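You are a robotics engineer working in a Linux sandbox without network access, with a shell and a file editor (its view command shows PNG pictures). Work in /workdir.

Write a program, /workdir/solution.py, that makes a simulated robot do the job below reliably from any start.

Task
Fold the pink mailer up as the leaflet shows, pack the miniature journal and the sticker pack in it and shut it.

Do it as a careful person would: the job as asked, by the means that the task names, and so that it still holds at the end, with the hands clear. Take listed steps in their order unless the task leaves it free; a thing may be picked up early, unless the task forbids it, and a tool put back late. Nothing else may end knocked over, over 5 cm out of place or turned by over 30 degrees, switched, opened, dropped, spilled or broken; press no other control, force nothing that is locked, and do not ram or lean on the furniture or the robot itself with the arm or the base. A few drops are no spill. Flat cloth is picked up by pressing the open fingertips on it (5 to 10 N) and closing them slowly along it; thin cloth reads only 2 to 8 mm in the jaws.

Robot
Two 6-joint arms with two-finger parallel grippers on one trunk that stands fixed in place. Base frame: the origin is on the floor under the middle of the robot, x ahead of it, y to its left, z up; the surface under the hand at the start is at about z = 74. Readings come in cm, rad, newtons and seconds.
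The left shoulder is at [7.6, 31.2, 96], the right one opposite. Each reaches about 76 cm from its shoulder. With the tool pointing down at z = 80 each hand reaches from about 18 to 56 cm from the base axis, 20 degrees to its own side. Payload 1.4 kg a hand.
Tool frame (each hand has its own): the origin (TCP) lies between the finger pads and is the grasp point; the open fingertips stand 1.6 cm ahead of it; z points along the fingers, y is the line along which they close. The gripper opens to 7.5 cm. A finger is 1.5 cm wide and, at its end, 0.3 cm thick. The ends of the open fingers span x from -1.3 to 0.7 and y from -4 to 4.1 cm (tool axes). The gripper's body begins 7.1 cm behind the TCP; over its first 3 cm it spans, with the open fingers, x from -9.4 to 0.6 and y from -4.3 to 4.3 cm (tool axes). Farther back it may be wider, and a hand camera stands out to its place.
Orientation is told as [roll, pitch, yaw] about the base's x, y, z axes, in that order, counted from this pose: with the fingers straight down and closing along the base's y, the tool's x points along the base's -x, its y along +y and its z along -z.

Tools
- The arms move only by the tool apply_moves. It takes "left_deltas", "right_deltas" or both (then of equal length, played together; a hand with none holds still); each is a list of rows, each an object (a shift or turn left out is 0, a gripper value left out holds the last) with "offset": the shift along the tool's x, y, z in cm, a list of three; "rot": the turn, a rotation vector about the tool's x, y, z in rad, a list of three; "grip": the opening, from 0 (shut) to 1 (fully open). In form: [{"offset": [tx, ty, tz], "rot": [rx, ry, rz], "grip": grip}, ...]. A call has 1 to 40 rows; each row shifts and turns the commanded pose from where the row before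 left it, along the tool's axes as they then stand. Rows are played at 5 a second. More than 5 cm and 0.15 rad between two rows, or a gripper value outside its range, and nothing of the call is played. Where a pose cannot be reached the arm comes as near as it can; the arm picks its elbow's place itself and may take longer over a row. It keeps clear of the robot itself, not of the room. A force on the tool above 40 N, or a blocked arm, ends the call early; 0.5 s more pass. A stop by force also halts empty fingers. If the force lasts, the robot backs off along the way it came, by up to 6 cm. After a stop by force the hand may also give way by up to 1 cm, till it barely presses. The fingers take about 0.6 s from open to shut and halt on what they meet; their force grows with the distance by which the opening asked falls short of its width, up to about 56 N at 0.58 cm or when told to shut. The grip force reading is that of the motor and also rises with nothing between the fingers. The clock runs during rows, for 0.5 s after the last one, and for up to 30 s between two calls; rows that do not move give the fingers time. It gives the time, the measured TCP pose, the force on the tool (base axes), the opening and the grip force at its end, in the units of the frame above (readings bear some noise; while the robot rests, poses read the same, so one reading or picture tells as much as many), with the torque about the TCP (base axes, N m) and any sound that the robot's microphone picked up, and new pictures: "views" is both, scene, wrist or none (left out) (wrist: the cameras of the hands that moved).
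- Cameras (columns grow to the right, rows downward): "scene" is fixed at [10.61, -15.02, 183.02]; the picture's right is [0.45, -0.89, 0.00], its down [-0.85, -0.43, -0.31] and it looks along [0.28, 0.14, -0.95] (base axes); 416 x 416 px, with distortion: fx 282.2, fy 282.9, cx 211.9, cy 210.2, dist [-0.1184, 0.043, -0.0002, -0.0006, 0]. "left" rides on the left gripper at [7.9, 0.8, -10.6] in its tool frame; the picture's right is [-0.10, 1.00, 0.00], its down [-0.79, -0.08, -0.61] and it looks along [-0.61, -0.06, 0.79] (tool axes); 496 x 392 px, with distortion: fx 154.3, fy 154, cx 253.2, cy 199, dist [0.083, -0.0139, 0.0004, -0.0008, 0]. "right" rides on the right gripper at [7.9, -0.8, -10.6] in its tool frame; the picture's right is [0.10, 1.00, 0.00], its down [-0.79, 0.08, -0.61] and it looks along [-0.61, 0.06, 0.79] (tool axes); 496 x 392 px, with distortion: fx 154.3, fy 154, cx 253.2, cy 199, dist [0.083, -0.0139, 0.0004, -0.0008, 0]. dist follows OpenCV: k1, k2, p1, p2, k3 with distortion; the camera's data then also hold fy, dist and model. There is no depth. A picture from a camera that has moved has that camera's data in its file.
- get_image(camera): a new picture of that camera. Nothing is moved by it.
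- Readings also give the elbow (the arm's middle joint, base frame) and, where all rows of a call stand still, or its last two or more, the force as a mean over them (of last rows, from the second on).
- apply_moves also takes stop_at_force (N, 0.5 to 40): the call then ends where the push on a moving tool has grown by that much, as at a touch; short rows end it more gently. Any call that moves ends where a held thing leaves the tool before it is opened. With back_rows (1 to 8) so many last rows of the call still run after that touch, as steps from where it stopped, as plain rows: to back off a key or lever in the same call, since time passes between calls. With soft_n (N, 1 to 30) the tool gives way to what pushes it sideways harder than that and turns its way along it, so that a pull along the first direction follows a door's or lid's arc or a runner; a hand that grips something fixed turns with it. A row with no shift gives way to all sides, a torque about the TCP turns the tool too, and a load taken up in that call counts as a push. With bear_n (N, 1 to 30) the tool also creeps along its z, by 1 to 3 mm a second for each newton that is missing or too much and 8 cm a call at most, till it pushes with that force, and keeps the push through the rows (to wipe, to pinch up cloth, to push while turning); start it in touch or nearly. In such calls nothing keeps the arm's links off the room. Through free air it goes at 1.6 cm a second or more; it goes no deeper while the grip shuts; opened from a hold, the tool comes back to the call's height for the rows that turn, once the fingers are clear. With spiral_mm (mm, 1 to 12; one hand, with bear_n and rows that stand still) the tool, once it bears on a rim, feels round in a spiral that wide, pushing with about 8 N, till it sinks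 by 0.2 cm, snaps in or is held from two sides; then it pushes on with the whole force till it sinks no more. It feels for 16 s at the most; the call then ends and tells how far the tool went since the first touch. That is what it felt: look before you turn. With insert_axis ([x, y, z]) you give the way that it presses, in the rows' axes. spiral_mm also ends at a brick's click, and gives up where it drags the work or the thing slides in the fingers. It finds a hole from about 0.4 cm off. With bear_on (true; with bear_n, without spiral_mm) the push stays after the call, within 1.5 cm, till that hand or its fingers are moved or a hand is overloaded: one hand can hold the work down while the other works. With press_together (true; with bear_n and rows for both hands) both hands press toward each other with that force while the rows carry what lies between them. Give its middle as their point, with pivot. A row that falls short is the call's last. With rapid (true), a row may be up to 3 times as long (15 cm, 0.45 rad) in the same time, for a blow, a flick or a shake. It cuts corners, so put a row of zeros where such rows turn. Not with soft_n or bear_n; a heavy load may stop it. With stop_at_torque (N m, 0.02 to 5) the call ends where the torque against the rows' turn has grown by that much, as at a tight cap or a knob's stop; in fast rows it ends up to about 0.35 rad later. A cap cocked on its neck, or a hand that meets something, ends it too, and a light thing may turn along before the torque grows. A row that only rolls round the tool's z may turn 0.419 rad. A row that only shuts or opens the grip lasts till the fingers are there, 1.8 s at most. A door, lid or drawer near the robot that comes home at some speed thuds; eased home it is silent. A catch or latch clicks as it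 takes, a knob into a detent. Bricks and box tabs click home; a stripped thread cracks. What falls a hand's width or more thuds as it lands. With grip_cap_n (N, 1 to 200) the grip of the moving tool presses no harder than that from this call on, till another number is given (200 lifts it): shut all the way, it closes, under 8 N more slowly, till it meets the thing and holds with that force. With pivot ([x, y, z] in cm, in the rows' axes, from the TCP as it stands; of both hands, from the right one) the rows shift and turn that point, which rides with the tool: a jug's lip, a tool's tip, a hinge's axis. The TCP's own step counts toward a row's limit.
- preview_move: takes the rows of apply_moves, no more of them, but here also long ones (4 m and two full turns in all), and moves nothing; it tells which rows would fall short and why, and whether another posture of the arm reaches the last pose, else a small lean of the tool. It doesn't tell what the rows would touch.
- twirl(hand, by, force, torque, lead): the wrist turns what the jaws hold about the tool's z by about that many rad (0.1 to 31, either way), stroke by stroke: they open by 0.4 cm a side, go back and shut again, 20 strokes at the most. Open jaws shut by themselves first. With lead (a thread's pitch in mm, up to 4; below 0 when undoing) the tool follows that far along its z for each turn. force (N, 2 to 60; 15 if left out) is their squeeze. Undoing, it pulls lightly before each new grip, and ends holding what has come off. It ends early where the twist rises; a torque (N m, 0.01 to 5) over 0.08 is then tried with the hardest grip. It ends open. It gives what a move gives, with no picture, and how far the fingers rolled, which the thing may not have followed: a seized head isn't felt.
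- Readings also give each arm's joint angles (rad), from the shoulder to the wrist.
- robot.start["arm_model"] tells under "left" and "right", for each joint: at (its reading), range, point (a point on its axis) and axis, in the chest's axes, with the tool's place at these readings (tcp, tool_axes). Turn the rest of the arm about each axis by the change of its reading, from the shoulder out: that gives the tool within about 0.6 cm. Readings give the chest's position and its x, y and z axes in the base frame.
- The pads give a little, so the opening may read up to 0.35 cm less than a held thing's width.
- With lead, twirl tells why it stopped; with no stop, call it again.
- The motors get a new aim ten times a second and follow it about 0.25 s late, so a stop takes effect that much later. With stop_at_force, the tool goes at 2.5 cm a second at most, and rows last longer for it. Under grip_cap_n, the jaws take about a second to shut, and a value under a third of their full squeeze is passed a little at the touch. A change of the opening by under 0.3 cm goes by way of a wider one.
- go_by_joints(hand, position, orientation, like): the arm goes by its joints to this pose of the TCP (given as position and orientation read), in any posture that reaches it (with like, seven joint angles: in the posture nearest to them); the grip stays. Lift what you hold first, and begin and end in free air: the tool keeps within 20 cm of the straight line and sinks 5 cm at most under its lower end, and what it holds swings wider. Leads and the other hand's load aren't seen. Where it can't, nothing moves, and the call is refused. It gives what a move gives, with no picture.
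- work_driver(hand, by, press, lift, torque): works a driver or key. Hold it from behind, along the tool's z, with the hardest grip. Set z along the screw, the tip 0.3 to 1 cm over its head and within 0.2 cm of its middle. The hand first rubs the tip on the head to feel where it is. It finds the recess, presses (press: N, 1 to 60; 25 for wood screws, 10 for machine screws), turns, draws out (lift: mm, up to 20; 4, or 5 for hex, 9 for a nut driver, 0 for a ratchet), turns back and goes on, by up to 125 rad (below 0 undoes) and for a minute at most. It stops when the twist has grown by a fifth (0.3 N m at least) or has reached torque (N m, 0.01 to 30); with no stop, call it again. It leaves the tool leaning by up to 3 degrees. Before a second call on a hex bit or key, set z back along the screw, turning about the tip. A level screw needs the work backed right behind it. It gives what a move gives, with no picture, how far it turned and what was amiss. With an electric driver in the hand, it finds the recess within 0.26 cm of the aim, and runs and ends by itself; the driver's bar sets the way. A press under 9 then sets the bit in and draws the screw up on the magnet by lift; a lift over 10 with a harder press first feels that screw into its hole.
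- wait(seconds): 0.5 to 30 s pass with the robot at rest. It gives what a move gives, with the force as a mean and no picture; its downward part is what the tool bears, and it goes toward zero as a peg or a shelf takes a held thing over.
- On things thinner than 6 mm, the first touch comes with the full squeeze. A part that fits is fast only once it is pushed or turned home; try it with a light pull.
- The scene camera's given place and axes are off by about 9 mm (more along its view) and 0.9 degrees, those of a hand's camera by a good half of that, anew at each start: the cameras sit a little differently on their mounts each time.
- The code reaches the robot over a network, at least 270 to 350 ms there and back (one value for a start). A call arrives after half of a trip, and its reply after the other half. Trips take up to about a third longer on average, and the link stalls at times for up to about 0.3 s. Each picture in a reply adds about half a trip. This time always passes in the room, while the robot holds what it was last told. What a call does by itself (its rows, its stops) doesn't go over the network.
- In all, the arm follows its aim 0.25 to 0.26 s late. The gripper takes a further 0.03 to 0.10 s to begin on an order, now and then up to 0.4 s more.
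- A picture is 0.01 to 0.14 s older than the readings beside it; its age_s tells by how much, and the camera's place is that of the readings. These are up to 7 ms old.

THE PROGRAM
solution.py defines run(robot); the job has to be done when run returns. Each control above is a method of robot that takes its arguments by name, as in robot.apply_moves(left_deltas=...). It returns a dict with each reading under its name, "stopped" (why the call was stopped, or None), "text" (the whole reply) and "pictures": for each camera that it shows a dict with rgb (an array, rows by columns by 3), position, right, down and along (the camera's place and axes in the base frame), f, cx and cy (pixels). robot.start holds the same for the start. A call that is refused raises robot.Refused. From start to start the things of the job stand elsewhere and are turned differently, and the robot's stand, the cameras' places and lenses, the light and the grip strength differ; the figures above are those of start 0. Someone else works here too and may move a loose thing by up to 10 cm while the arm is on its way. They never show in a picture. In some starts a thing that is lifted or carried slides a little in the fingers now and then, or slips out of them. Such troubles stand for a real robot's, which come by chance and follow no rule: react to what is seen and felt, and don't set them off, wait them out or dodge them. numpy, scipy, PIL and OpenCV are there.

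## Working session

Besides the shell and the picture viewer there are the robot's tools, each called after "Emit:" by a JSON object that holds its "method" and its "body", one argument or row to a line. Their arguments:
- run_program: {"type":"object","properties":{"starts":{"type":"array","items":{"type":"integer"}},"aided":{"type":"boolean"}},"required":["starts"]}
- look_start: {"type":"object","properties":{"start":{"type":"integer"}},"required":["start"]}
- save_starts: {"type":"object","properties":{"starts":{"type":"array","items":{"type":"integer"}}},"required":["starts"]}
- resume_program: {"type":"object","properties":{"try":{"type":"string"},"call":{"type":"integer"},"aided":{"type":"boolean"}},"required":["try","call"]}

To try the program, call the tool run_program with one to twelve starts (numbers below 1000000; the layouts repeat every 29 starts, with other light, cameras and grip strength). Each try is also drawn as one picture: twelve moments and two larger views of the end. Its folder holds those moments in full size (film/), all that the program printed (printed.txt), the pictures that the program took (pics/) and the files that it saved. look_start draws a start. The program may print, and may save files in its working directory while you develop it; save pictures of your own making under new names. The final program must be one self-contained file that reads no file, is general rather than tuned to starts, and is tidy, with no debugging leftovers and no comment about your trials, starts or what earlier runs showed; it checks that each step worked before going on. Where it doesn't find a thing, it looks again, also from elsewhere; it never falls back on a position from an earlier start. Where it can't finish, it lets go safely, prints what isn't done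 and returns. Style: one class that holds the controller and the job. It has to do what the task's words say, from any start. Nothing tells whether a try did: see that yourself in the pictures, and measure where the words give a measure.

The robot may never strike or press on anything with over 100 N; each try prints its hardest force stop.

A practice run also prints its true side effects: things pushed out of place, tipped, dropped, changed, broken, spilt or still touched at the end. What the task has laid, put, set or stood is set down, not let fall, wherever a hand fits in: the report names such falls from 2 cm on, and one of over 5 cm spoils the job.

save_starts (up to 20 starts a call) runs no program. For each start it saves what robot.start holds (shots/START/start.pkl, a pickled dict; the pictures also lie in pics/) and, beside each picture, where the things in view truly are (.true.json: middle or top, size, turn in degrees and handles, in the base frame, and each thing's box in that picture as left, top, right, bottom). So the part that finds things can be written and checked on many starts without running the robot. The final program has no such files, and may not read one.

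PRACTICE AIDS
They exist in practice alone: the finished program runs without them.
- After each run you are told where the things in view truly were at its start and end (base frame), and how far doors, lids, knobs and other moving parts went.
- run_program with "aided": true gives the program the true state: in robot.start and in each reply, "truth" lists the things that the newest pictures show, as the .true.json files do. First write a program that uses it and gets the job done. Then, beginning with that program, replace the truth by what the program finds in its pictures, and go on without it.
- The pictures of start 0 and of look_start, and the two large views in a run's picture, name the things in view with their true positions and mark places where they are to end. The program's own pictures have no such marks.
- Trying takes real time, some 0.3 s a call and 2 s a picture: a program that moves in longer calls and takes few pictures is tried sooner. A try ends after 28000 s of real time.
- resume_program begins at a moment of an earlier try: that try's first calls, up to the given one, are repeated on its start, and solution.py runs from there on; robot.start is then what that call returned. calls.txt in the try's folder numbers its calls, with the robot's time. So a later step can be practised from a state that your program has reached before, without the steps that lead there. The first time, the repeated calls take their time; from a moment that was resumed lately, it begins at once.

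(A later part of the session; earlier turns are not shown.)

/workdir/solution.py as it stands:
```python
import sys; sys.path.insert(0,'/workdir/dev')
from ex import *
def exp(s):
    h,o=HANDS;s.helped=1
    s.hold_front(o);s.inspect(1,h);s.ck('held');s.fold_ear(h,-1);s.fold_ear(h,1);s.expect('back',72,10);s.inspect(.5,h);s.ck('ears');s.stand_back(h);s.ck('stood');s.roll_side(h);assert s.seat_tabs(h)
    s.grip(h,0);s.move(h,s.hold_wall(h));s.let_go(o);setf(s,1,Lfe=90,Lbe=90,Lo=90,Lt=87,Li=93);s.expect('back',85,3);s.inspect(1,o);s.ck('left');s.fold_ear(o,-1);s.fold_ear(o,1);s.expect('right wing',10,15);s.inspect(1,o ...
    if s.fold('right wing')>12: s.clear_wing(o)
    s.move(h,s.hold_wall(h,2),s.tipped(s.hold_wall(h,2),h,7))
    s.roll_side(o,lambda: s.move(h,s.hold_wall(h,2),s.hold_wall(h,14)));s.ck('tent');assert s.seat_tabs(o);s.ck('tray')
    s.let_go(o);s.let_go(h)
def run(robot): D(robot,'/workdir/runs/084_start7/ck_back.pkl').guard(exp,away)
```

```bash
cd /workdir && dev/L "CK stood"
```

```text
[229] CK stood t 570.8 real 84 M(39.8 10.3 0.2 -91.0 0.0) F=91 B=82 Lfe=81 Lt=14 Li=10 Lw=14
[230] . roll_side:475 L(-23.5 -1.7 0.4)
[231] . roll_side:476 L(-19.7 -1.4 1.3) | Lo=3 Lt=18
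[232] . roll_side:479 L(-18.2 -1.3 4.2) e(-0.4 0.2 -0.1) f(2 0 0) | Lo=14 Lt=26 Li=16
[233] . roll_side:479 L(-15.4 -1.1 7.9) e(-0.4 0.5 0.1) f(2 0 -0) | Lfe=85 Lo=34 Lt=36 Li=23
[234] . roll_side:479 L(-12.0 -1.1 8.6) e(0.1 0.4 0.5) w3.42/0.0 | Lo=67 Lt=30 Li=18
[235] . roll_side:479 L(-9.8 -1.2 8.3) e(0.0 0.3 0.4) f(2 0 -2) w5.34/0.3 | Lo=84
[236] . roll_side:479 L(-7.7 -1.5 3.6) f(-1 -0 -2) w4.64/1.1 | Lt=79 Li=47
[237] . roll_side:479 L(-9.2 -1.3 2.5) e(0.1 0.2 0.8) f(1 5 -10) w1.54/10.3 | Lt=76
[238] . seat_tabs:485 L(-9.2 3.0 1.9) f(-0 7 -7) w1.57/0.1 | M(40.1 10.1 0.1 -93.0 0.0) Lt=70 Li=105
[239] . seat_tabs:486 L(-9.1 2.4 1.3) e(0.4 -0.9 -0.4) f(-1 7 -20) w1.57/0.2
[240] . seat_tabs:489 L(-9.2 2.4 1.3) e(0.3 -0.9 -0.4) f(-1 5 -18) w0.86/55.7 | Li=111
[241] . seat_tabs:492 L(-9.1 2.4 1.3) e(0.4 -0.9 -0.4) f(-1 5 -18) w0.93/6.5
[242] TEXT heard: click, click
[242] . seat_tabs:493 L(-9.0 2.2 1.1) e(0.5 -1.1 -0.6) f(-1 6 -19) w1.66/0.0 | Lt=80 Li=99
[243] . seat_tabs:496 L(-9.5 0.2 2.5) f(-0 -2 2) w1.66/0.0
[244] . exp:6 L(-9.4 -0.1 2.5) w0.90/56.0
[245] . exp:6 L(-9.3 -0.4 2.3) e(0.2 -0.3 -0.2) f(-1 -0 -8) w0.90/55.8
[246] . let_go:449 R(5.7 -6.4 1.5) e(0.7 -0.4 -1.1) f(-0 0 2) w4.99/0.1
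[247] . let_go:450 R(8.1 -6.0 8.7) w4.99/0.1 | M(40.3 10.1 0.2 -91.0 0.0)
[248] . inspect:546 R(19.1 -0.1 12.0)
[249] track inspect:550 r 0.97 (39.6 10.0 0.2 -91.5) F=93~0 B=84~1 lid=2~1~1~1~1~1~1 Lw=14~1
[249] CK left t 611.0 real 135 M(40.3 10.1 0.2 -91.0 0.0) F=90 B=84 Lt=80 Li=100 Lw=14
[250] . fold_ear:411 R(17.4 0.0 6.7)
[251] . fold_ear:412 R(13.5 -8.3 2.6) f(2 -0 2)
[252] . fold_ear:415 R(11.5 -2.4 2.8) f(-2 1 -1) | Rfe=70
[253] . fold_ear:415 R(6.9 -2.8 2.6) f(-3 -1 -2) | Rfe=138
[254] . dwell
[255] . fold_ear:417 R(17.4 0.2 5.0) | Rfe=81
[256] . fold_ear:411 R(17.4 -0.2 6.7)
[257] . fold_ear:412 R(13.7 8.7 2.5)
[258] . fold_ear:415 R(11.4 2.1 2.9) e(0.0 -0.5 -0.2) f(-2 1 -0) | Rbe=73
[259] . fold_ear:415 R(6.2 4.5 3.4) | Rbe=169
[260] . dwell
[261] . fold_ear:417 R(17.3 0.0 5.0) | Rbe=99
[262] . inspect:546 R(19.1 -0.0 12.0)
[263] track inspect:550 r 0.89 (39.7 10.0 0.2 -90.2) F=93~0 B=84~1 lid=2~1~1~1~1~1~1 Lw=14~1 Rfe=85~35 Rbe=85~35 Rw=-0~1
[263] CK rears t 665.9 real 193 M(40.4 10.1 0.2 -90.0 0.0) F=90 B=84 Lt=80 Li=101 Lw=14 Rfe=81
[264] . exp:8 L(-9.7 -0.5 2.5) e(0.1 -0.5 -0.1) f(-0 1 -3) w0.86/55.8 | M(40.8 9.9 1.1 -91.0 5.0)
[265] . roll_side:475 R(23.3 -1.9 0.5) e(-0.2 -0.4 -0.0)
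[266] . roll_side:476 R(19.7 -1.5 1.2) | Ro=5 Rt=3 Ri=3
[267] . roll_side:477 L(-9.4 -0.8 2.2) e(0.1 -0.8 -0.3) f(-0 1 -13) w0.86/55.9 | M(40.8 10.0 0.1 -91.0 0.0) Ro=13 Rt=8 Ri=7
[268] . roll_side:479 R(17.9 -1.0 4.4) e(0.1 0.5 0.1) | Rbe=99 Ro=24 Rt=13 Ri=12
[269] . roll_side:479 R(15.1 -1.6 7.4) e(0.2 -0.1 -0.3) | Ro=55 Rt=6 Ri=5
[270] . roll_side:479 R(12.2 -1.6 7.9) w3.46/0.1 | Ro=85
[271] . roll_side:479 R(10.4 -1.6 7.4) e(0.6 -0.1 -0.5) f(-3 1 -2) w5.34/0.0 | Rt=22 Ri=12
[272] . roll_side:479 R(7.8 -1.5 3.6) f(0 -0 -2) w4.64/1.1 | Ri=39
[273] . roll_side:479 R(9.3 -1.4 2.8) e(0.0 0.1 1.1) f(-2 3 -7) w1.41/7.2 | Rt=74 Ri=97
[273] CK tent t 692.6 real 223 M(40.8 10.0 0.1 -91.0 0.0) F=89 Lt=80 Li=100 Lw=14 Rt=74 Ri=97
[274] . seat_tabs:485 R(9.3 2.1 2.0) e(-0.2 -1.2 0.3) f(-1 7 -5) w1.66/6.7 | M(41.8 10.3 0.1 -86.0 0.0) Rt=70 Ri=103
[275] TEXT stopped in row 3 (right hand): the held thing left the tool; the commanded pose is now the measured one
[276] . seat_tabs:486 R(9.1 1.7 0.9) e(-0.4 -1.6 -0.8) f(0 5 -15) w1.60/2.5
[277] . seat_tabs:489 R(9.3 1.8 1.0) e(-0.2 -1.5 -0.7) f(0 4 -14) w0.93/55.7 | Rt=75
[278] . seat_tabs:492 R(9.3 1.8 0.9) e(-0.2 -1.5 -0.8) f(0 4 -14) w0.99/6.3
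[279] . seat_tabs:493 R(9.1 1.8 0.7) e(-0.3 -1.4 -1.0) f(1 2 -13) w1.60/0.9
[280] . seat_tabs:489 R(9.3 1.9 0.8) e(-0.2 -1.4 -0.9) f(1 3 -13) w0.93/56.0
[281] . seat_tabs:492 R(9.3 1.9 0.8) e(-0.2 -1.4 -0.9) f(1 3 -13) w0.99/6.9 | Rt=78
[282] . seat_tabs:493 R(9.0 1.9 0.8) e(-0.5 -1.4 -0.9) f(1 3 -14) w1.60/1.0 | Ri=100
[283] TEXT heard: click, click
[283] . seat_tabs:489 R(9.2 1.9 0.8) e(-0.3 -1.4 -0.9) f(1 3 -13) w0.93/56.0 | Rt=80
[284] . seat_tabs:492 R(9.3 2.0 0.8) e(-0.2 -1.3 -0.9) f(1 2 -13) w0.99/6.3
[285] . seat_tabs:493 R(9.0 2.0 0.9) e(-0.5 -1.3 -0.8) f(1 3 -13) w1.60/0.1
[286] . seat_tabs:496 R(9.3 0.1 2.4) w1.60/0.1
[286] CK tray t 714.4 real 250 M(42.0 10.3 0.1 -86.0 0.0) F=90 Lt=80 Li=100 Lw=14 Rt=80 Ri=99
[287] . let_go:449 R(9.4 -0.2 2.2) w4.99/0.1
[288] . let_go:450 R(9.0 -3.7 8.8) w4.99/0.0
[289] . let_go:449 L(-9.5 -1.2 1.4) e(-0.0 -1.1 -1.1) f(-1 -2 7) w4.99/0.1 | B=84
[290] . let_go:450 L(-9.1 -4.0 8.7) w4.99/0.1
[292] END t 731.3 real 259 06:58:48
```

```bash
cd /workdir; wc -l dev/*.py solution.py; cat dev/core.py
```

```text
    19 dev/an1.py
    16 dev/an2.py
     7 dev/an3.py
     8 dev/an4.py
    47 dev/cal1.py
    27 dev/cal2.py
    43 dev/cal3.py
   724 dev/core.py
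   105 dev/dbg.py
    58 dev/ex.py
    20 dev/fing.py
    33 dev/fing2.py
    22 dev/geom.py
   614 dev/job.py
    65 dev/lib0.py
    15 dev/lint.py
    16 dev/mont.py
    41 dev/mosaic.py
    62 dev/off.py
    67 dev/plan.py
    20 dev/rebuild.py
    25 dev/retrack.py
     9 dev/showmos.py
    11 dev/summ.py
    12 dev/tops.py
    11 solution.py
  2097 total
"""Folds the pink roll-end mailer, packs the journal and the sticker pack, and shuts it.

Lengths are in cm. The mailer's frame has its origin on the table under the middle of the
floor panel, x towards its right wall, y towards its lid and z up. A hand's pose is the
pair (place of the shut fingertips, rotation of the tool).
"""
import re
from collections import namedtuple

import cv2
import numpy as np
from scipy.optimize import least_squares
from scipy.spatial.transform import Rotation

HANDS = ("left", "right")
JOINTS = [0, 1, 3, 4, 5, 6]
READY = [0.3, 0.6, 1.6, 0.6, 1.57, 0]
TIP = np.array([0.1, 0.0, 1.6])
FULL_OPENING = 7.5
FINGER_OUTLINE = np.array([[0.65, 0.165, 1.6], [0.69, 0.627, -1.07], [0.76, 2.24, -5.0]]) - TIP
JOINT_DRAG = np.array([0.0065, 0.006, 0.005, 0.014, 0.014, 0.016])
JOINT_DRAG_PER_LOAD = np.array([0, 0.0021, 0.003, 0.005, 0, 0])
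JOINT_BIAS_PER_LOAD = np.array([0, -0.0003, -0.00055, -0.006, -0.01, 0])
JOINT_SCATTER = np.array([0.003, 0.006, 0.005, 0.009, 0.007, 0.008])
JOINT_STIFFNESS = np.array([80, 80, 80, 10, 10, 10])
JOINT_LAG = np.array([0, 0, 0, 0.5, 0.5, 0.5])
CARD = 0.17
AHEAD = -np.pi / 2
ITEMS = {"journal": np.array([5.4, 7.8, 1.8]), "sticker pack": np.array([5.0, 7.0, 1.6])}
CELL = 0.25
WIDE = (24, 12, 7, 4, 3)
TABLE = np.stack(np.meshgrid(np.arange(0, 92, CELL), np.arange(-72, 72, CELL), indexing="ij"), -1)

# A waypoint: the fingertips' place, the tool's rotation, the opening, and the force to exert there.
Stop = namedtuple("Stop", "place axes opening force", defaults=(None, np.zeros(3)))

# An arm's error terms: joint zeros, sag, play, and a small twist at each joint and at the tool.
ARM_PRIOR = np.r_[[0] * 6, 0, 0, 0, 0.008, 0.015, 0, -0.002, -0.001, -0.001, -0.002, -0.003, -0.004, [0] * 42]
ARM_SPREAD = np.r_[0.012, 0.015, 0.015, 0.04, 0.04, 0.04, 0, 0.002, 0.002, 0.008, 0.008, 0, [0.0015] * 3, [0.0025] * 3,
                   ([0.1] * 3 + [0.004] * 3) * 6, [0.25] * 3, [0.01] * 3]
ARM = {"left": slice(0, 60), "right": slice(60, 120)}
BOX, FOLDS, SLACK = slice(120, 126), slice(126, 142), slice(142, 148)
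PLACING = [120, 121, 125]


def blank_panels():
    """The die-cut: each panel's parent, hinge point, hinge axis and outline when flat."""
    def both(half):
        return half + [(-x, y) for x, y in half[::-1]]

    def mirrored(points, sx, sy=1):
        return [(sx * x, sy * y) for x, y in points][::sx * sy]

    ear = [(9.48, 6.2), (14.65, 6.2), (15.03, 6.6), (15.03, 10.05), (12.6, 11.4), (9.48, 11.62)]
    outer = [(9.82, -5.95), (15.72, -6.03), (15.72, 6.03), (9.82, 5.95)]
    top = [(15.72, -5.62), (16.4, -5.62), (16.4, 5.62), (15.72, 5.62)]
    inner = [(16.4, -5.6), (22.15, -5.33), (22.15, -4.2), (22.45, -4.0), (22.45, -2.2), (22.15, -2.0),
             (22.15, 2.0), (22.45, 2.2), (22.45, 4.0), (22.15, 4.2), (22.15, 5.33), (16.4, 5.6)]
    wing = [(8.7, 12.1), (9.6, 12.2), (10.5, 12.65), (11.5, 13.55), (12.6, 15.0), (13.8, 16.95), (13.8, 20.95),
            (8.7, 22.7)]
    panels = {
        "floor": (None, (0, 0), (1, 0), both([(9.82, -5.9), (9.82, 5.9)])),
        "front": ("floor", (0, -5.9), (-1, 0),
                  both([(0.45, -10.8), (0.9, -11.15), (1.12, -11.8), (9.48, -11.8), (9.48, -5.9)])),
        "back": ("floor", (0, 5.9), (1, 0), both([(9.48, 5.9), (9.48, 11.8)])),
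        "lid": ("back", (0, 11.8), (1, 0), both([(8.7, 11.8), (8.7, 23.25)])),
        "tuck": ("lid", (0, 23.25), (1, 0), both([(8.33, 23.25), (8.33, 27.0), (8.0, 27.95), (7.35, 28.55), (6.4, 28.8)])),
    }
    for side, s in (("left", -1), ("right", 1)):
        panels[side + " front ear"] = ("front", (s * 9.48, 0), (0, -s), mirrored(ear, s, -1))
        panels[side + " back ear"] = ("back", (s * 9.48, 0), (0, -s), mirrored(ear, s))
        panels[side + " outer"] = ("floor", (s * 9.82, 0), (0, -s), mirrored(outer, s))
        panels[side + " top"] = (side + " outer", (s * 15.72, 0), (0, -s), mirrored(top, s))
        panels[side + " inner"] = (side + " top", (s * 16.4, 0), (0, -s), mirrored(inner, s))
        panels[side + " wing"] = ("lid", (s * 8.7, 0), (0, -s), mirrored(wing, s))
    return {name: (parent, np.array([*point, 0.1]), np.array([*axis, 0.0]), np.array(outline))
            for name, (parent, point, axis, outline) in panels.items()}


PANELS = blank_panels()
NAMES = list(PANELS)


def turn(vector):
    return cv2.Rodrigues(np.asarray(vector, float))[0]


def turn_of(matrix):
    return Rotation.from_matrix(matrix).as_rotvec()


def unit(v):
    v = np.asarray(v, float)
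    return v / (np.linalg.norm(v, axis=-1, keepdims=True) + 1e-12)


def tool_axes(fingers, camera_side):
    """The tool's rotation with its fingers along one direction and its camera towards another."""
    z = unit(fingers)
    y = unit(np.cross(z, camera_side))
    return np.column_stack([np.cross(y, z), y, z])


def project(picture, camera, points):
    """Pixels of points for a camera pose (place, rotation), and which of them are in the picture."""
    local = (points - camera[0]) @ camera[1]
    depth = np.maximum(local[..., 2], 0.3)
    x, y = local[..., 0] / depth, local[..., 1] / depth
    seen = (local[..., 2] > 1) & (x * x + y * y < 3.6)
    r2 = np.minimum(x * x + y * y, 3.6)
    k1, k2, p1, p2, k3 = picture.get("dist", np.zeros(5))
    radial = 1 + r2 * (k1 + r2 * (k2 + r2 * k3))
    u = picture["f"] * (x * radial + 2 * p1 * x * y + p2 * (r2 + 2 * x * x)) + picture["cx"]
    v = picture.get("fy", picture["f"]) * (y * radial + p1 * (r2 + 2 * y * y) + 2 * p2 * x * y) + picture["cy"]
    rows, columns = picture["rgb"].shape[:2]
    return np.stack([u, v], -1), seen & (u > 3) & (v > 3) & (u < columns - 4) & (v < rows - 4)


def sample(image, pixels):
    grid = np.atleast_3d(pixels.reshape(-1, pixels.shape[-2], 2)).astype(np.float32)
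    values = cv2.remap(np.asarray(image, np.float32), grid, None, cv2.INTER_LINEAR, borderMode=cv2.BORDER_REPLICATE)
    return values.reshape(pixels.shape[:-1] + image.shape[2:])


def chroma(rgb):
    """How magenta colours are, which warm or cool light leaves alone, and how warm they are."""
    red, green, blue = np.moveaxis(np.log(np.asarray(rgb, np.float32) + 4), -1, 0)
    return red + blue - 2 * green, red - blue


class Trouble(Exception):
    """A step that did not work."""


class Core:
    def __init__(self, robot):
        self.robot = robot
        self.now = robot.start
        self.chain = {hand: self.read_chain(hand) for hand in HANDS}
        self.state = np.r_[ARM_PRIOR, ARM_PRIOR, 42, 0, 74, 0, 0, -np.pi / 2, np.zeros(22)]
        self.cov = np.diag(np.r_[ARM_SPREAD, ARM_SPREAD, 3, 3, 0.5, 0.002, 0.002, 0.2, np.zeros(22)] ** 2)
        self.aim = {hand: self.joints(hand) for hand in HANDS}
        self.sent = {hand: self.forward(hand, self.aim[hand])[:2] for hand in HANDS}
        self.heading = {hand: np.zeros(6) for hand in HANDS}
        self.trim = {hand: np.zeros(6) for hand in HANDS}
        self.force = {hand: np.zeros(3) for hand in HANDS}
        self.behind = {hand: False for hand in HANDS}
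        self.servo = {hand: np.tile([1.0, 0], (6, 1)) for hand in HANDS}
        self.servo_cov = {hand: np.tile(np.diag([0.15, 0.004]) ** 2, (6, 1, 1)) for hand in HANDS}
        self.opening = {hand: FULL_OPENING for hand in HANDS}
        self.card_warmth = {hand: 0.3 for hand in HANDS}
        self.told_mount = {hand: self.given_mount(hand) for hand in HANDS}
        self.mount = dict(self.told_mount)
        self.sounds, self.carrying, self.travel = [], False, 14
        self.items, self.room, self.edge, self.bench = {}, np.full(TABLE.shape[:2], 99.0), 20, np.array([40, 0, AHEAD])
        self.build_blank()

    # ---------------------------------------------------------------- arm model

    def read_chain(self, hand):
        model, chest = self.robot.start["arm_model"][hand], np.array(self.now["chest position"])
        axes = Rotation.from_matrix(np.array(model["tool_axes"]).T).as_matrix()
        return dict(at=np.array(model["at"])[JOINTS], range=np.array(model["range"])[JOINTS],
                    point=np.array(model["point"])[JOINTS] + chest, axis=unit(np.array(model["axis"])[JOINTS]),
                    tip=np.array(model["tcp"]) + chest + axes @ TIP, axes=axes)

    def forward(self, hand, q, twists=None):
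        """Fingertip place, tool rotation, Jacobian and link frames at joint angles q."""
        chain = self.chain[hand]
        R, t, frames = np.eye(3), np.zeros(3), []
        for i, point in enumerate([*chain["point"], chain["tip"]]):
            step = turn(chain["axis"][i] * (q[i] - chain["at"][i])) if i < 6 else np.eye(3)
            frames.append((R @ point + t, R))
            if twists is not None:
                step, t = turn(twists[i, 3:]) @ step, t + R @ twists[i, :3]
            t, R = t + R @ (point - step @ point), R @ step
        tip = R @ chain["tip"] + t
        axes = np.array([frame[1] @ axis for frame, axis in zip(frames, chain["axis"])])
        levers = tip - np.array([frame[0] for frame in frames[:6]])
        return tip, R @ chain["axes"], np.vstack([np.cross(axes, levers).T, axes.T]), frames

    def gravity(self, hand, q):
        """The torque (N m) that the links' weight puts on each joint."""
        tip, R, jacobian, frames = self.forward(hand, q)
        at = np.array([frame[0] for frame in frames[:6]])
        masses = np.array([0, 1.47, 0.98, 0.47, 0.4, 0.6])
        middles = np.array([at[0], (at[1] + at[2]) / 2, (at[2] + at[3]) / 2, 0.3 * at[3] + 0.7 * at[4], at[5],
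                            tip + R @ [-4.5, 0, -11.6]])
        moments = np.cumsum((masses[:, None] * middles)[::-1], 0)[::-1] - np.cumsum(masses[::-1])[::-1, None] * at
        return (np.cross(moments, [0, 0, -0.0981]) * jacobian[3:].T).sum(1)

    def true_forward(self, hand, q, terms=None, heading=None):
        """As forward, but where the hand truly is when the motors read q."""
        terms = self.state[ARM[hand]] if terms is None else terms
        heading = self.heading[hand] if heading is None else heading
        bent = q + terms[:6] + terms[6:12] * self.gravity(hand, q) + terms[12:18] * heading
        return self.forward(hand, bent, terms[18:].reshape(7, 6))

    def solve(self, hand, pose, q, twists=None):
        q = np.array(q, float)
        for _ in range(40):
            tip, R, jacobian, _ = self.forward(hand, q, twists)
            miss = np.r_[pose[0] - tip, 20 * turn_of(pose[1] @ R.T)]
            if np.abs(miss).max() < 0.003:
                return q
            jacobian[3:] *= 20
            step = np.linalg.solve(jacobian.T @ jacobian + 0.02 * np.eye(6), jacobian.T @ miss)
            q += step / max(1, np.abs(step).max() / 0.4)
        return None

    def inverse(self, hand, pose, q=None):
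        """Motor angles that truly bring the hand to a pose, or None where it is out of reach."""
        terms, limits = self.state[ARM[hand]], self.chain[hand]["range"]
        q = self.solve(hand, pose, self.aim[hand] if q is None else q, terms[18:].reshape(7, 6))
        if q is None:
            return None
        q = q - terms[:6] - terms[6:12] * self.gravity(hand, q)
        return q if np.all((q > limits[:, 0] + 0.06) & (q < limits[:, 1] - 0.06)) else None

    def read_pose(self, hand):
        R = Rotation.from_euler("xyz", self.now[hand + "_orientation"]).as_matrix() @ np.diag([-1.0, 1, -1])
        return np.array(self.now[hand + "_position"]) + R @ TIP, R

    def joints(self, hand):
        return np.array(self.now[hand + "_joint angles"])[JOINTS]

    def where(self, hand):
        return self.true_forward(hand, self.joints(hand))[:2]

    def aimed(self, hand):
        return self.true_forward(hand, self.aim[hand], heading=np.zeros(6))[:2]

    def width(self, hand):
        return self.now[hand + "_width"]

    # ---------------------------------------------------------------- motion

    def play(self, tracks, **options):
        """Plays rows of (motor angles, opening, force) for one or both hands."""
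        count, done = max(map(len, tracks.values())), 0
        while done < count or any(self.behind[hand] for hand in tracks):
            rows, first = {hand + "_deltas": [] for hand in tracks}, done
            for _ in range(40):
                if done < count or any(self.behind[hand] for hand in tracks):
                    for hand, track in tracks.items():
                        this, following = track[min(done, len(track) - 1)], track[min(done + 1, len(track) - 1)]
                        rows[hand + "_deltas"].append(self.row(hand, this[0] + JOINT_LAG * (following[0] - this[0]), *this[1:]))
                    done += 1
            self.now = self.robot.apply_moves(**rows, **options)
            self.sounds += re.findall("click|thud", str(self.now.get("heard")))
            reason = self.now["stopped"] or "".join(f"{key}: {value}" for key, value in self.now.items() if "out of reach" in key)
            if reason:
                idle = {hand: [(self.aim[hand], self.opening[hand], self.force[hand])] for hand in HANDS if hand not in tracks}
                for hand in HANDS if self.now["stopped"] else tracks:
                    self.aim[hand], self.behind[hand], self.force[hand] = self.joints(hand), False, np.zeros(3)
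                    self.sent[hand] = self.forward(hand, self.aim[hand])[:2]
                if "left the tool" not in reason or self.carrying:
                    for hand in idle if self.now["stopped"] else tracks:
                        self.anchor(hand)
                    raise Trouble(f"a move ended early ({reason})")
                tracks, done = {**tracks, **idle}, min(first + int(re.search(r"row (\d+)", reason)[1]), count - 1)

    def lead(self, hand):
        """How far the motors must be told beyond their aim, against friction, weight and play."""
        load = self.gravity(hand, self.aim[hand])
        scale, bias = self.servo[hand].T
        drag = (JOINT_DRAG + JOINT_DRAG_PER_LOAD * np.abs(load)) * scale - self.state[ARM[hand]][12:18]
        jacobian = self.forward(hand, self.aim[hand])[2]
        push = self.force[hand] @ jacobian[:3] / 100 / JOINT_STIFFNESS
        push /= max(1, np.linalg.norm(jacobian[3:] @ push) / 0.38)
        return drag * self.heading[hand] + JOINT_BIAS_PER_LOAD * load + bias + self.trim[hand] + push

    def learn_servo(self, hand):
        """Refines each joint's friction and bias by what a move through free air has left."""
        drag = (JOINT_DRAG + JOINT_DRAG_PER_LOAD * np.abs(self.gravity(hand, self.aim[hand]))) * self.heading[hand]
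< truncated lines 304-517 >
        along = project(picture, camera, points + 0.02 * tangents)[0] - pixels
        out = project(picture, camera, points + 0.02 * outward)[0] - pixels
        normals = unit(along[:, ::-1] * [1, -1])
        return pixels, normals * np.sign((normals * out).sum(1))[:, None], seen

    def finger_edges(self, width):
        points, tangents, outward = [], [], []
        for side in (1, -1):
            for a, b in zip(FINGER_OUTLINE, FINGER_OUTLINE[1:]):
                for share in np.linspace(0.12, 0.88, 10):
                    points.append((a + (b - a) * share + [0, width / 2, 0]) * [1, side, 1])
                    tangents.append(unit(b - a) * [1, side, 1])
                    outward.append([0, side, 0])
        if width < 0.1:
            points, tangents, outward = points + [FINGER_OUTLINE[0] * [1, 0, 1]] * 3, tangents + [[0, 1, 0]] * 3, outward + [[0, 0, 1]] * 3
        return np.array(points), np.array(tangents), np.array(outward)

    def fit_mount(self, hand, pictures):
        """Places a hand's camera by where its pictures show the fingers."""
        place, axes = self.mount[hand]
        edges = [self.finger_edges(picture["width"]) for picture in pictures]
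        reds = [np.log(cv2.GaussianBlur(picture["rgb"][..., 0].astype(np.float32), (0, 0), 0.7) + 10) for picture in pictures]
        shifts = np.mgrid[-1:1.01:0.125, -1.5:1.51:0.125, -3:3.01:0.25].reshape(3, -1).T @ axes.T
        score = 0
        for picture, red, edge in zip(pictures, reds, edges):
            normals = self.edge_normals(picture, (place, axes), *edge)[1]
            pixels = project(picture, (place, axes), edge[0] - shifts[:, None])[0]
            score += np.minimum(sample(red, pixels + 1.5 * normals) - sample(red, pixels - 1.5 * normals), 0.7).sum(1)
        x = np.r_[shifts[np.argmax(score)], 0, 0, 0]

        def mounted(x):
            return turn(0.006 * x[3:]) @ (place + x[:3]), turn(0.006 * x[3:]) @ axes

        def misses(x):
            return np.concatenate([((project(picture, mounted(x), points)[0] - found) * normals).sum(1)
                                   for picture, points, found, normals in matches] + [x[3:]])

        for _ in range(3):
            matches, offsets = [], np.arange(-3, 3.1, 0.5)
            for picture, edge in zip(pictures, edges):
                pixels, normals, _ = self.edge_normals(picture, mounted(x), *edge)
                profile = sample(picture["rgb"][..., 0], pixels[:, None] + offsets[:, None] * normals[:, None])
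                rise = np.maximum(np.diff(profile, axis=1), 0) ** 2
                found = pixels + normals * (rise @ (offsets[:-1] + 0.25) / (rise.sum(1) + 1e-6))[:, None]
                clear = profile[:, -1] - profile[:, 0] > 15
                matches.append((picture, edge[0][clear], found[clear], normals[clear]))
            x = least_squares(misses, x, loss="cauchy", f_scale=0.4).x
        self.mount[hand] = mounted(x)
        return np.median(np.abs(misses(x)))

    # ---------------------------------------------------------------- tracking the mailer

    def edge_geometry(self, state, eye):
        """The edge points as the outline of card of some thickness, with their tangents and outward directions."""
        poses = self.panel_poses(state)
        t, R = poses[0][self.edge_owners], poses[1][self.edge_owners]
        points = np.einsum("nij,nj->ni", R, self.edge_points) + t
        tangents = np.einsum("nij,nj->ni", R, self.edge_tangents)
        outward = unit(np.cross(tangents, points - eye))
        outward *= np.sign((outward * np.cross(tangents, R[:, :, 2])).sum(1))[:, None]
        points += outward * np.abs((outward * R[:, :, 2]).sum(1))[:, None] * CARD / 2
        return poses, points, tangents, outward

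    def match_edges(self, picture, state, reach):
        """Finds, within reach pixels of where the model puts it, the outline of the card."""
        camera = self.camera(picture, state)
        poses, points, tangents, outward = self.edge_geometry(state, camera[0])
        pixels, normals, seen = self.edge_normals(picture, camera, points, tangents, outward)
        seen &= ~self.behind_gripper(picture, camera, points)
        rays = points - camera[0]
        pixel = np.linalg.norm(rays, axis=1, keepdims=True) / picture["f"]
        for gap in (1.0, 3.5):
            seen &= self.first_hit(poses, camera[0], rays + gap * pixel * outward)[0] < 0
        seen &= self.first_hit(poses, camera[0], rays - (CARD / 2 + 2 * pixel) * outward)[0] >= 0
        index = np.flatnonzero(seen)
        if len(index) == 0:
            return index, pixels[index], normals[index], index
        offsets = np.arange(-reach - 3, reach + 3.01, 0.5)
        colours = sample(picture["rgb"], pixels[index, None] + offsets[:, None] * normals[index, None])
        pink = self.pinkness(colours, picture["hand"])
        drop = (pink[:, :-12] + pink[:, 2:-10] + pink[:, 4:-8] - pink[:, 8:-4] - pink[:, 10:-2] - pink[:, 12:]) / 3
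        best, each = np.argmax(drop - 0.25 * np.abs(offsets[6:-6]) / reach, 1), np.arange(len(index))
        window = colours[each[:, None], best[:, None] + np.arange(13)]
        inside, outside = window[:, :2].mean(1), window[:, -2:].mean(1)
        hidden = (chroma(outside)[1] < self.card_warmth[picture["hand"]] + 0.12) & (outside[:, 0] < 0.55 * inside[:, 0])
        contrast = inside - outside * ((inside * outside).sum(1) / ((outside ** 2).sum(1) + 1))[:, None]
        share = ((window - outside[:, None]) * contrast[:, None]).sum(2) / (((inside - outside) * contrast).sum(1)[:, None] + 1e-3)
        found = pixels[index] + normals[index] * (offsets[best] + 0.5 * np.clip(share, -0.2, 1.2).sum(1) - 0.25)[:, None]
        good = (drop[each, best] > 0.45) & ~hidden
        return index[good], found[good], normals[index][good], index

    def edge_jacobian(self, picture, state, index, normals):
        """Pixels of the edge points, and how they move along their normals with each term of the state."""
        hand, camera = picture["hand"], self.camera(picture, state)
        poses, points, _, _ = self.edge_geometry(state, camera[0])
        points = points[index]
        pixels = project(picture, camera, points)[0]
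        pull = np.column_stack([((project(picture, camera, points + 0.01 * axis)[0] - pixels) * normals).sum(1) * 100
                                for axis in np.eye(3)])
        H = np.zeros((len(index), len(state)))
        H[:, BOX] = np.hstack([pull, np.cross(points - poses[0][0], pull)])
        for k, (_, point, axis, _) in enumerate(PANELS.values()):
            if k:
                swing = np.cross(poses[1][k] @ axis, points - poses[0][k] - poses[1][k] @ point)
                H[:, FOLDS.start + k - 1] = (swing * pull).sum(1) * self.hangs_on[self.edge_owners[index], k]
        tip, _, jacobian, frames = self.true_forward(hand, picture["q"], state[ARM[hand]], picture["heading"])
        H[:, SLACK] = -np.hstack([pull, np.cross(points - tip, pull)])
        twists = [np.block([[R, np.cross(R.T, tip - point).T], [np.zeros((3, 3)), R]]) for point, R in frames]
        H[:, ARM[hand]] = H[:, SLACK] @ np.hstack([jacobian, jacobian * self.gravity(hand, picture["q"]),
                                                   jacobian * picture["heading"], *twists])
        return pixels, H

    def track(self, picture, reaches=(12, 7, 4, 3), need=0.4, guess=None):
        """Refines arms, mailer and folds by one picture; tells what share of the outline was where it should be."""
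        for index, spread in zip(range(SLACK.start, SLACK.stop), [0.07] * 3 + [0.003] * 3):
            self.doubt(index, spread, 0)
        state, identity = self.state.copy() if guess is None else guess, np.eye(len(self.state))
        for reach in reaches:
            index, found, normals, sought = self.match_edges(picture, state, reach)
            if len(index) < 12:
                return 0.0
            for scale in (reach, reach / 2, reach / 4):
                pixels, H = self.edge_jacobian(picture, state, index, normals)
                miss = ((found - pixels) * normals).sum(1)
                weighted = H.T / (1 + (miss / scale) ** 2) / max(1.2, reach / 3) ** 2
                cov = np.linalg.solve(identity + self.cov @ weighted @ H, self.cov)
                state = self.state + cov @ weighted @ (miss + H @ (state - self.state))
        share = np.sum(np.abs(miss) < 1.5) / len(sought)
        picture.update(state=state.copy(), found=found[np.abs(miss) < 1.5])
        if share > need:
            self.state, self.cov = state, (cov + cov.T) / 2
            self.state[SLACK] = 0
        return share

    def search(self, picture):
        """A coarse guess of the state: each doubtful term in turn is set where the card best covers what is pink."""
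        pink, camera = self.pinkness(cv2.GaussianBlur(picture["rgb"], (0, 0), 1), picture["hand"]), self.camera(picture)
        lit = picture["rgb"][..., 0] > 0.3 * np.average(picture["rgb"][..., 0], weights=pink + 1e-6)
        evidence, guess, spreads = (2 * pink - 1) * np.where(lit, 1, 0.15), self.state.copy(), np.sqrt(np.abs(self.cov.diagonal()))

        def score(index, value):
            guess[index], mask = value, np.zeros(pink.shape, np.uint8)
            for panel, (t, R) in enumerate(zip(*self.panel_poses(guess))):
                outline = project(picture, camera, self.edge_points[self.edge_owners == panel] @ R.T + t)[0]
                cv2.fillPoly(mask, [np.round(outline).astype(np.int32)], 1)
            return evidence[mask > 0].sum() - 15 * ((value - self.state[index]) / spreads[index]) ** 2

        for scale in (2.5, 1.5, 0.6):
            for index in [*range(FOLDS.start, FOLDS.stop), *PLACING]:
                if spreads[index] > (0.06 if index > PLACING[1] else 0.7):
                    guess[index] = max(guess[index] + scale * spreads[index] * np.linspace(-1, 1, 13), key=lambda value: score(index, value))
        return guess

    def on_blank(self, points, placing):
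        """Which spots of the table the flat blank covers when it lies at a placing (x, y, yaw)."""
        local = (points - placing[:2]) @ turn([0, 0, placing[2]])[:2, :2]
        cell = np.clip((local + [25, 15]) * 20 + 0.5, 0, [999, 919]).astype(int)
        return self.panel_map[cell[..., 1], cell[..., 0]] >= 0

    def guess_blank(self, picture):
        """The likeliest placings of the flat blank anywhere on the table; also learns its colour in this camera."""
        colours, seen = self.top_view(picture)
        magenta, warmth = chroma(colours)
        pink = seen & (magenta > 0.15)
        evidence, around = (2.0 * pink - seen)[::4, ::4].astype(np.float32), np.moveaxis(np.mgrid[-30:31, -30:31], 0, -1)
        yaws, guesses = AHEAD + np.radians(np.arange(-180, 180, 4)), []
        scores = np.array([cv2.filter2D(evidence, -1, self.on_blank(around, [0, 0, yaw]).astype(np.float32),
                                        borderType=cv2.BORDER_CONSTANT) for yaw in yaws])
        while len(guesses) < 3 and scores.max() > 300:
            k, *cell = np.unravel_index(scores.argmax(), scores.shape)
            guesses.append(np.r_[TABLE[::4, ::4][tuple(cell)], np.unwrap([self.state[BOX][5], yaws[k]])[1]])
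            scores[np.cos(yaws - yaws[k]) > 0.85] = 0
        if guesses:
            self.card_warmth[picture["hand"]] = np.median(warmth[pink & self.on_blank(TABLE, guesses[0])])
        return guesses

    def find_blank(self, picture):
        for placing in self.guess_blank(picture):
            guess = self.state.copy()
            guess[PLACING] = placing
            if self.track(picture, WIDE, 0.55, guess) > 0.55:
                return True
        return False

    def item_cells(self, picture, name):
        """The table's cells that a picture shows in an item's colour, where they lie thickest."""
        colours, seen = self.top_view(picture)
        magenta, warmth = chroma(colours)
        warmth -= self.card_warmth[picture["hand"]]
        teal, yellow = (magenta + warmth < -0.4) & (magenta < 0), (magenta < -0.45) & (warmth > 0.3)
        mask = (seen & (colours[..., 1] > 15) & (teal if name == "journal" else yellow)).astype(np.float32)
        mask *= cv2.blur(mask, (7, 7)) > 0.18
        thickest = TABLE.reshape(-1, 2)[cv2.GaussianBlur(mask, (0, 0), 3 / CELL).argmax()]
        return TABLE[(mask > 0) & (np.linalg.norm(TABLE - thickest, axis=2) < 8)]

    def find_item(self, picture, name, foot=0.0):
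        """The placing (x, y, yaw) of an item that lies flat, and by how much its outline misses; or None."""
        cells, eye = self.item_cells(picture, name), self.camera(picture)[0] - [0, 0, self.state[BOX][2]]
        if len(cells) * CELL ** 2 < 7:
            return None
        corners = np.array([[x, y, z] for x in (-0.5, 0.5) for y in (-0.5, 0.5) for z in (0, 1)]) * ITEMS[name]
        directions = np.array([turn([0, 0, angle])[:2, 0] for angle in np.radians(np.arange(0, 360, 10))]).T

        def misses(placing):
            rays = corners @ turn([0, 0, placing[2]]).T + [*placing[:2], foot] - eye
            beyond = (eye - rays * eye[2] / rays[:, 2:])[:, :2] @ directions - (cells @ directions).max(0)
            top, whole = beyond[1::2].max(0), beyond.max(0)
            return 0.8 * np.clip(0, top, whole) + 0.2 * whole

        fit = min((least_squares(misses, [*cells.mean(0), yaw], loss="soft_l1", f_scale=0.3) for yaw in (0, 0.8, 1.6, 2.4)),
                  key=lambda fit: fit.cost)
        return fit.x, np.sqrt(np.mean(fit.fun ** 2))

    def map_table(self, pictures):
        """Finds the table's near edge, and for each of its cells how far it is to the things that stand at the back."""
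        views, bare, warm = 0, 0, 0
        for picture in pictures:
            colours, seen = self.top_view(picture)
            magenta, warmth = chroma(colours)
            warmth -= self.card_warmth[picture["hand"]]
            views, bare, warm = views + seen, bare + (seen & (magenta < 0.05) & (warmth > 0.22)), warm + seen * warmth
        blank = self.on_blank(TABLE, self.state[PLACING])
        warm = np.where((views > 0) & ~blank, warm / np.maximum(views, 1), np.nan)
        x, slope, y = np.mgrid[14:42:0.5, -0.2:0.201:0.01, -55:55:1]
        cells = (np.stack([y, x + slope * y], -1) - TABLE[0, 0, ::-1]) / CELL
        steps = np.nansum(np.clip(sample(warm, cells + [0, 4]) - sample(warm, cells - [0, 4]), -0.25, 0.25), -1)
        self.edge = x[..., 0].flat[steps.argmax()] if steps.max() > 8 else 20
        taken = (bare < 0.3 * views) & (TABLE[..., 0] > 48) & ~blank
        for placing in self.items.values():
            taken &= np.linalg.norm(TABLE - placing[:2], axis=2) > 6
        taken = cv2.morphologyEx(taken.astype(np.uint8), cv2.MORPH_OPEN, np.ones((11, 11)))
        self.room = cv2.distanceTransform(1 - taken, cv2.DIST_L2, 5) * CELL

    def room_at(self, points):
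        return sample(self.room, (points[..., :2] - TABLE[0, 0])[..., ::-1] / CELL)
```

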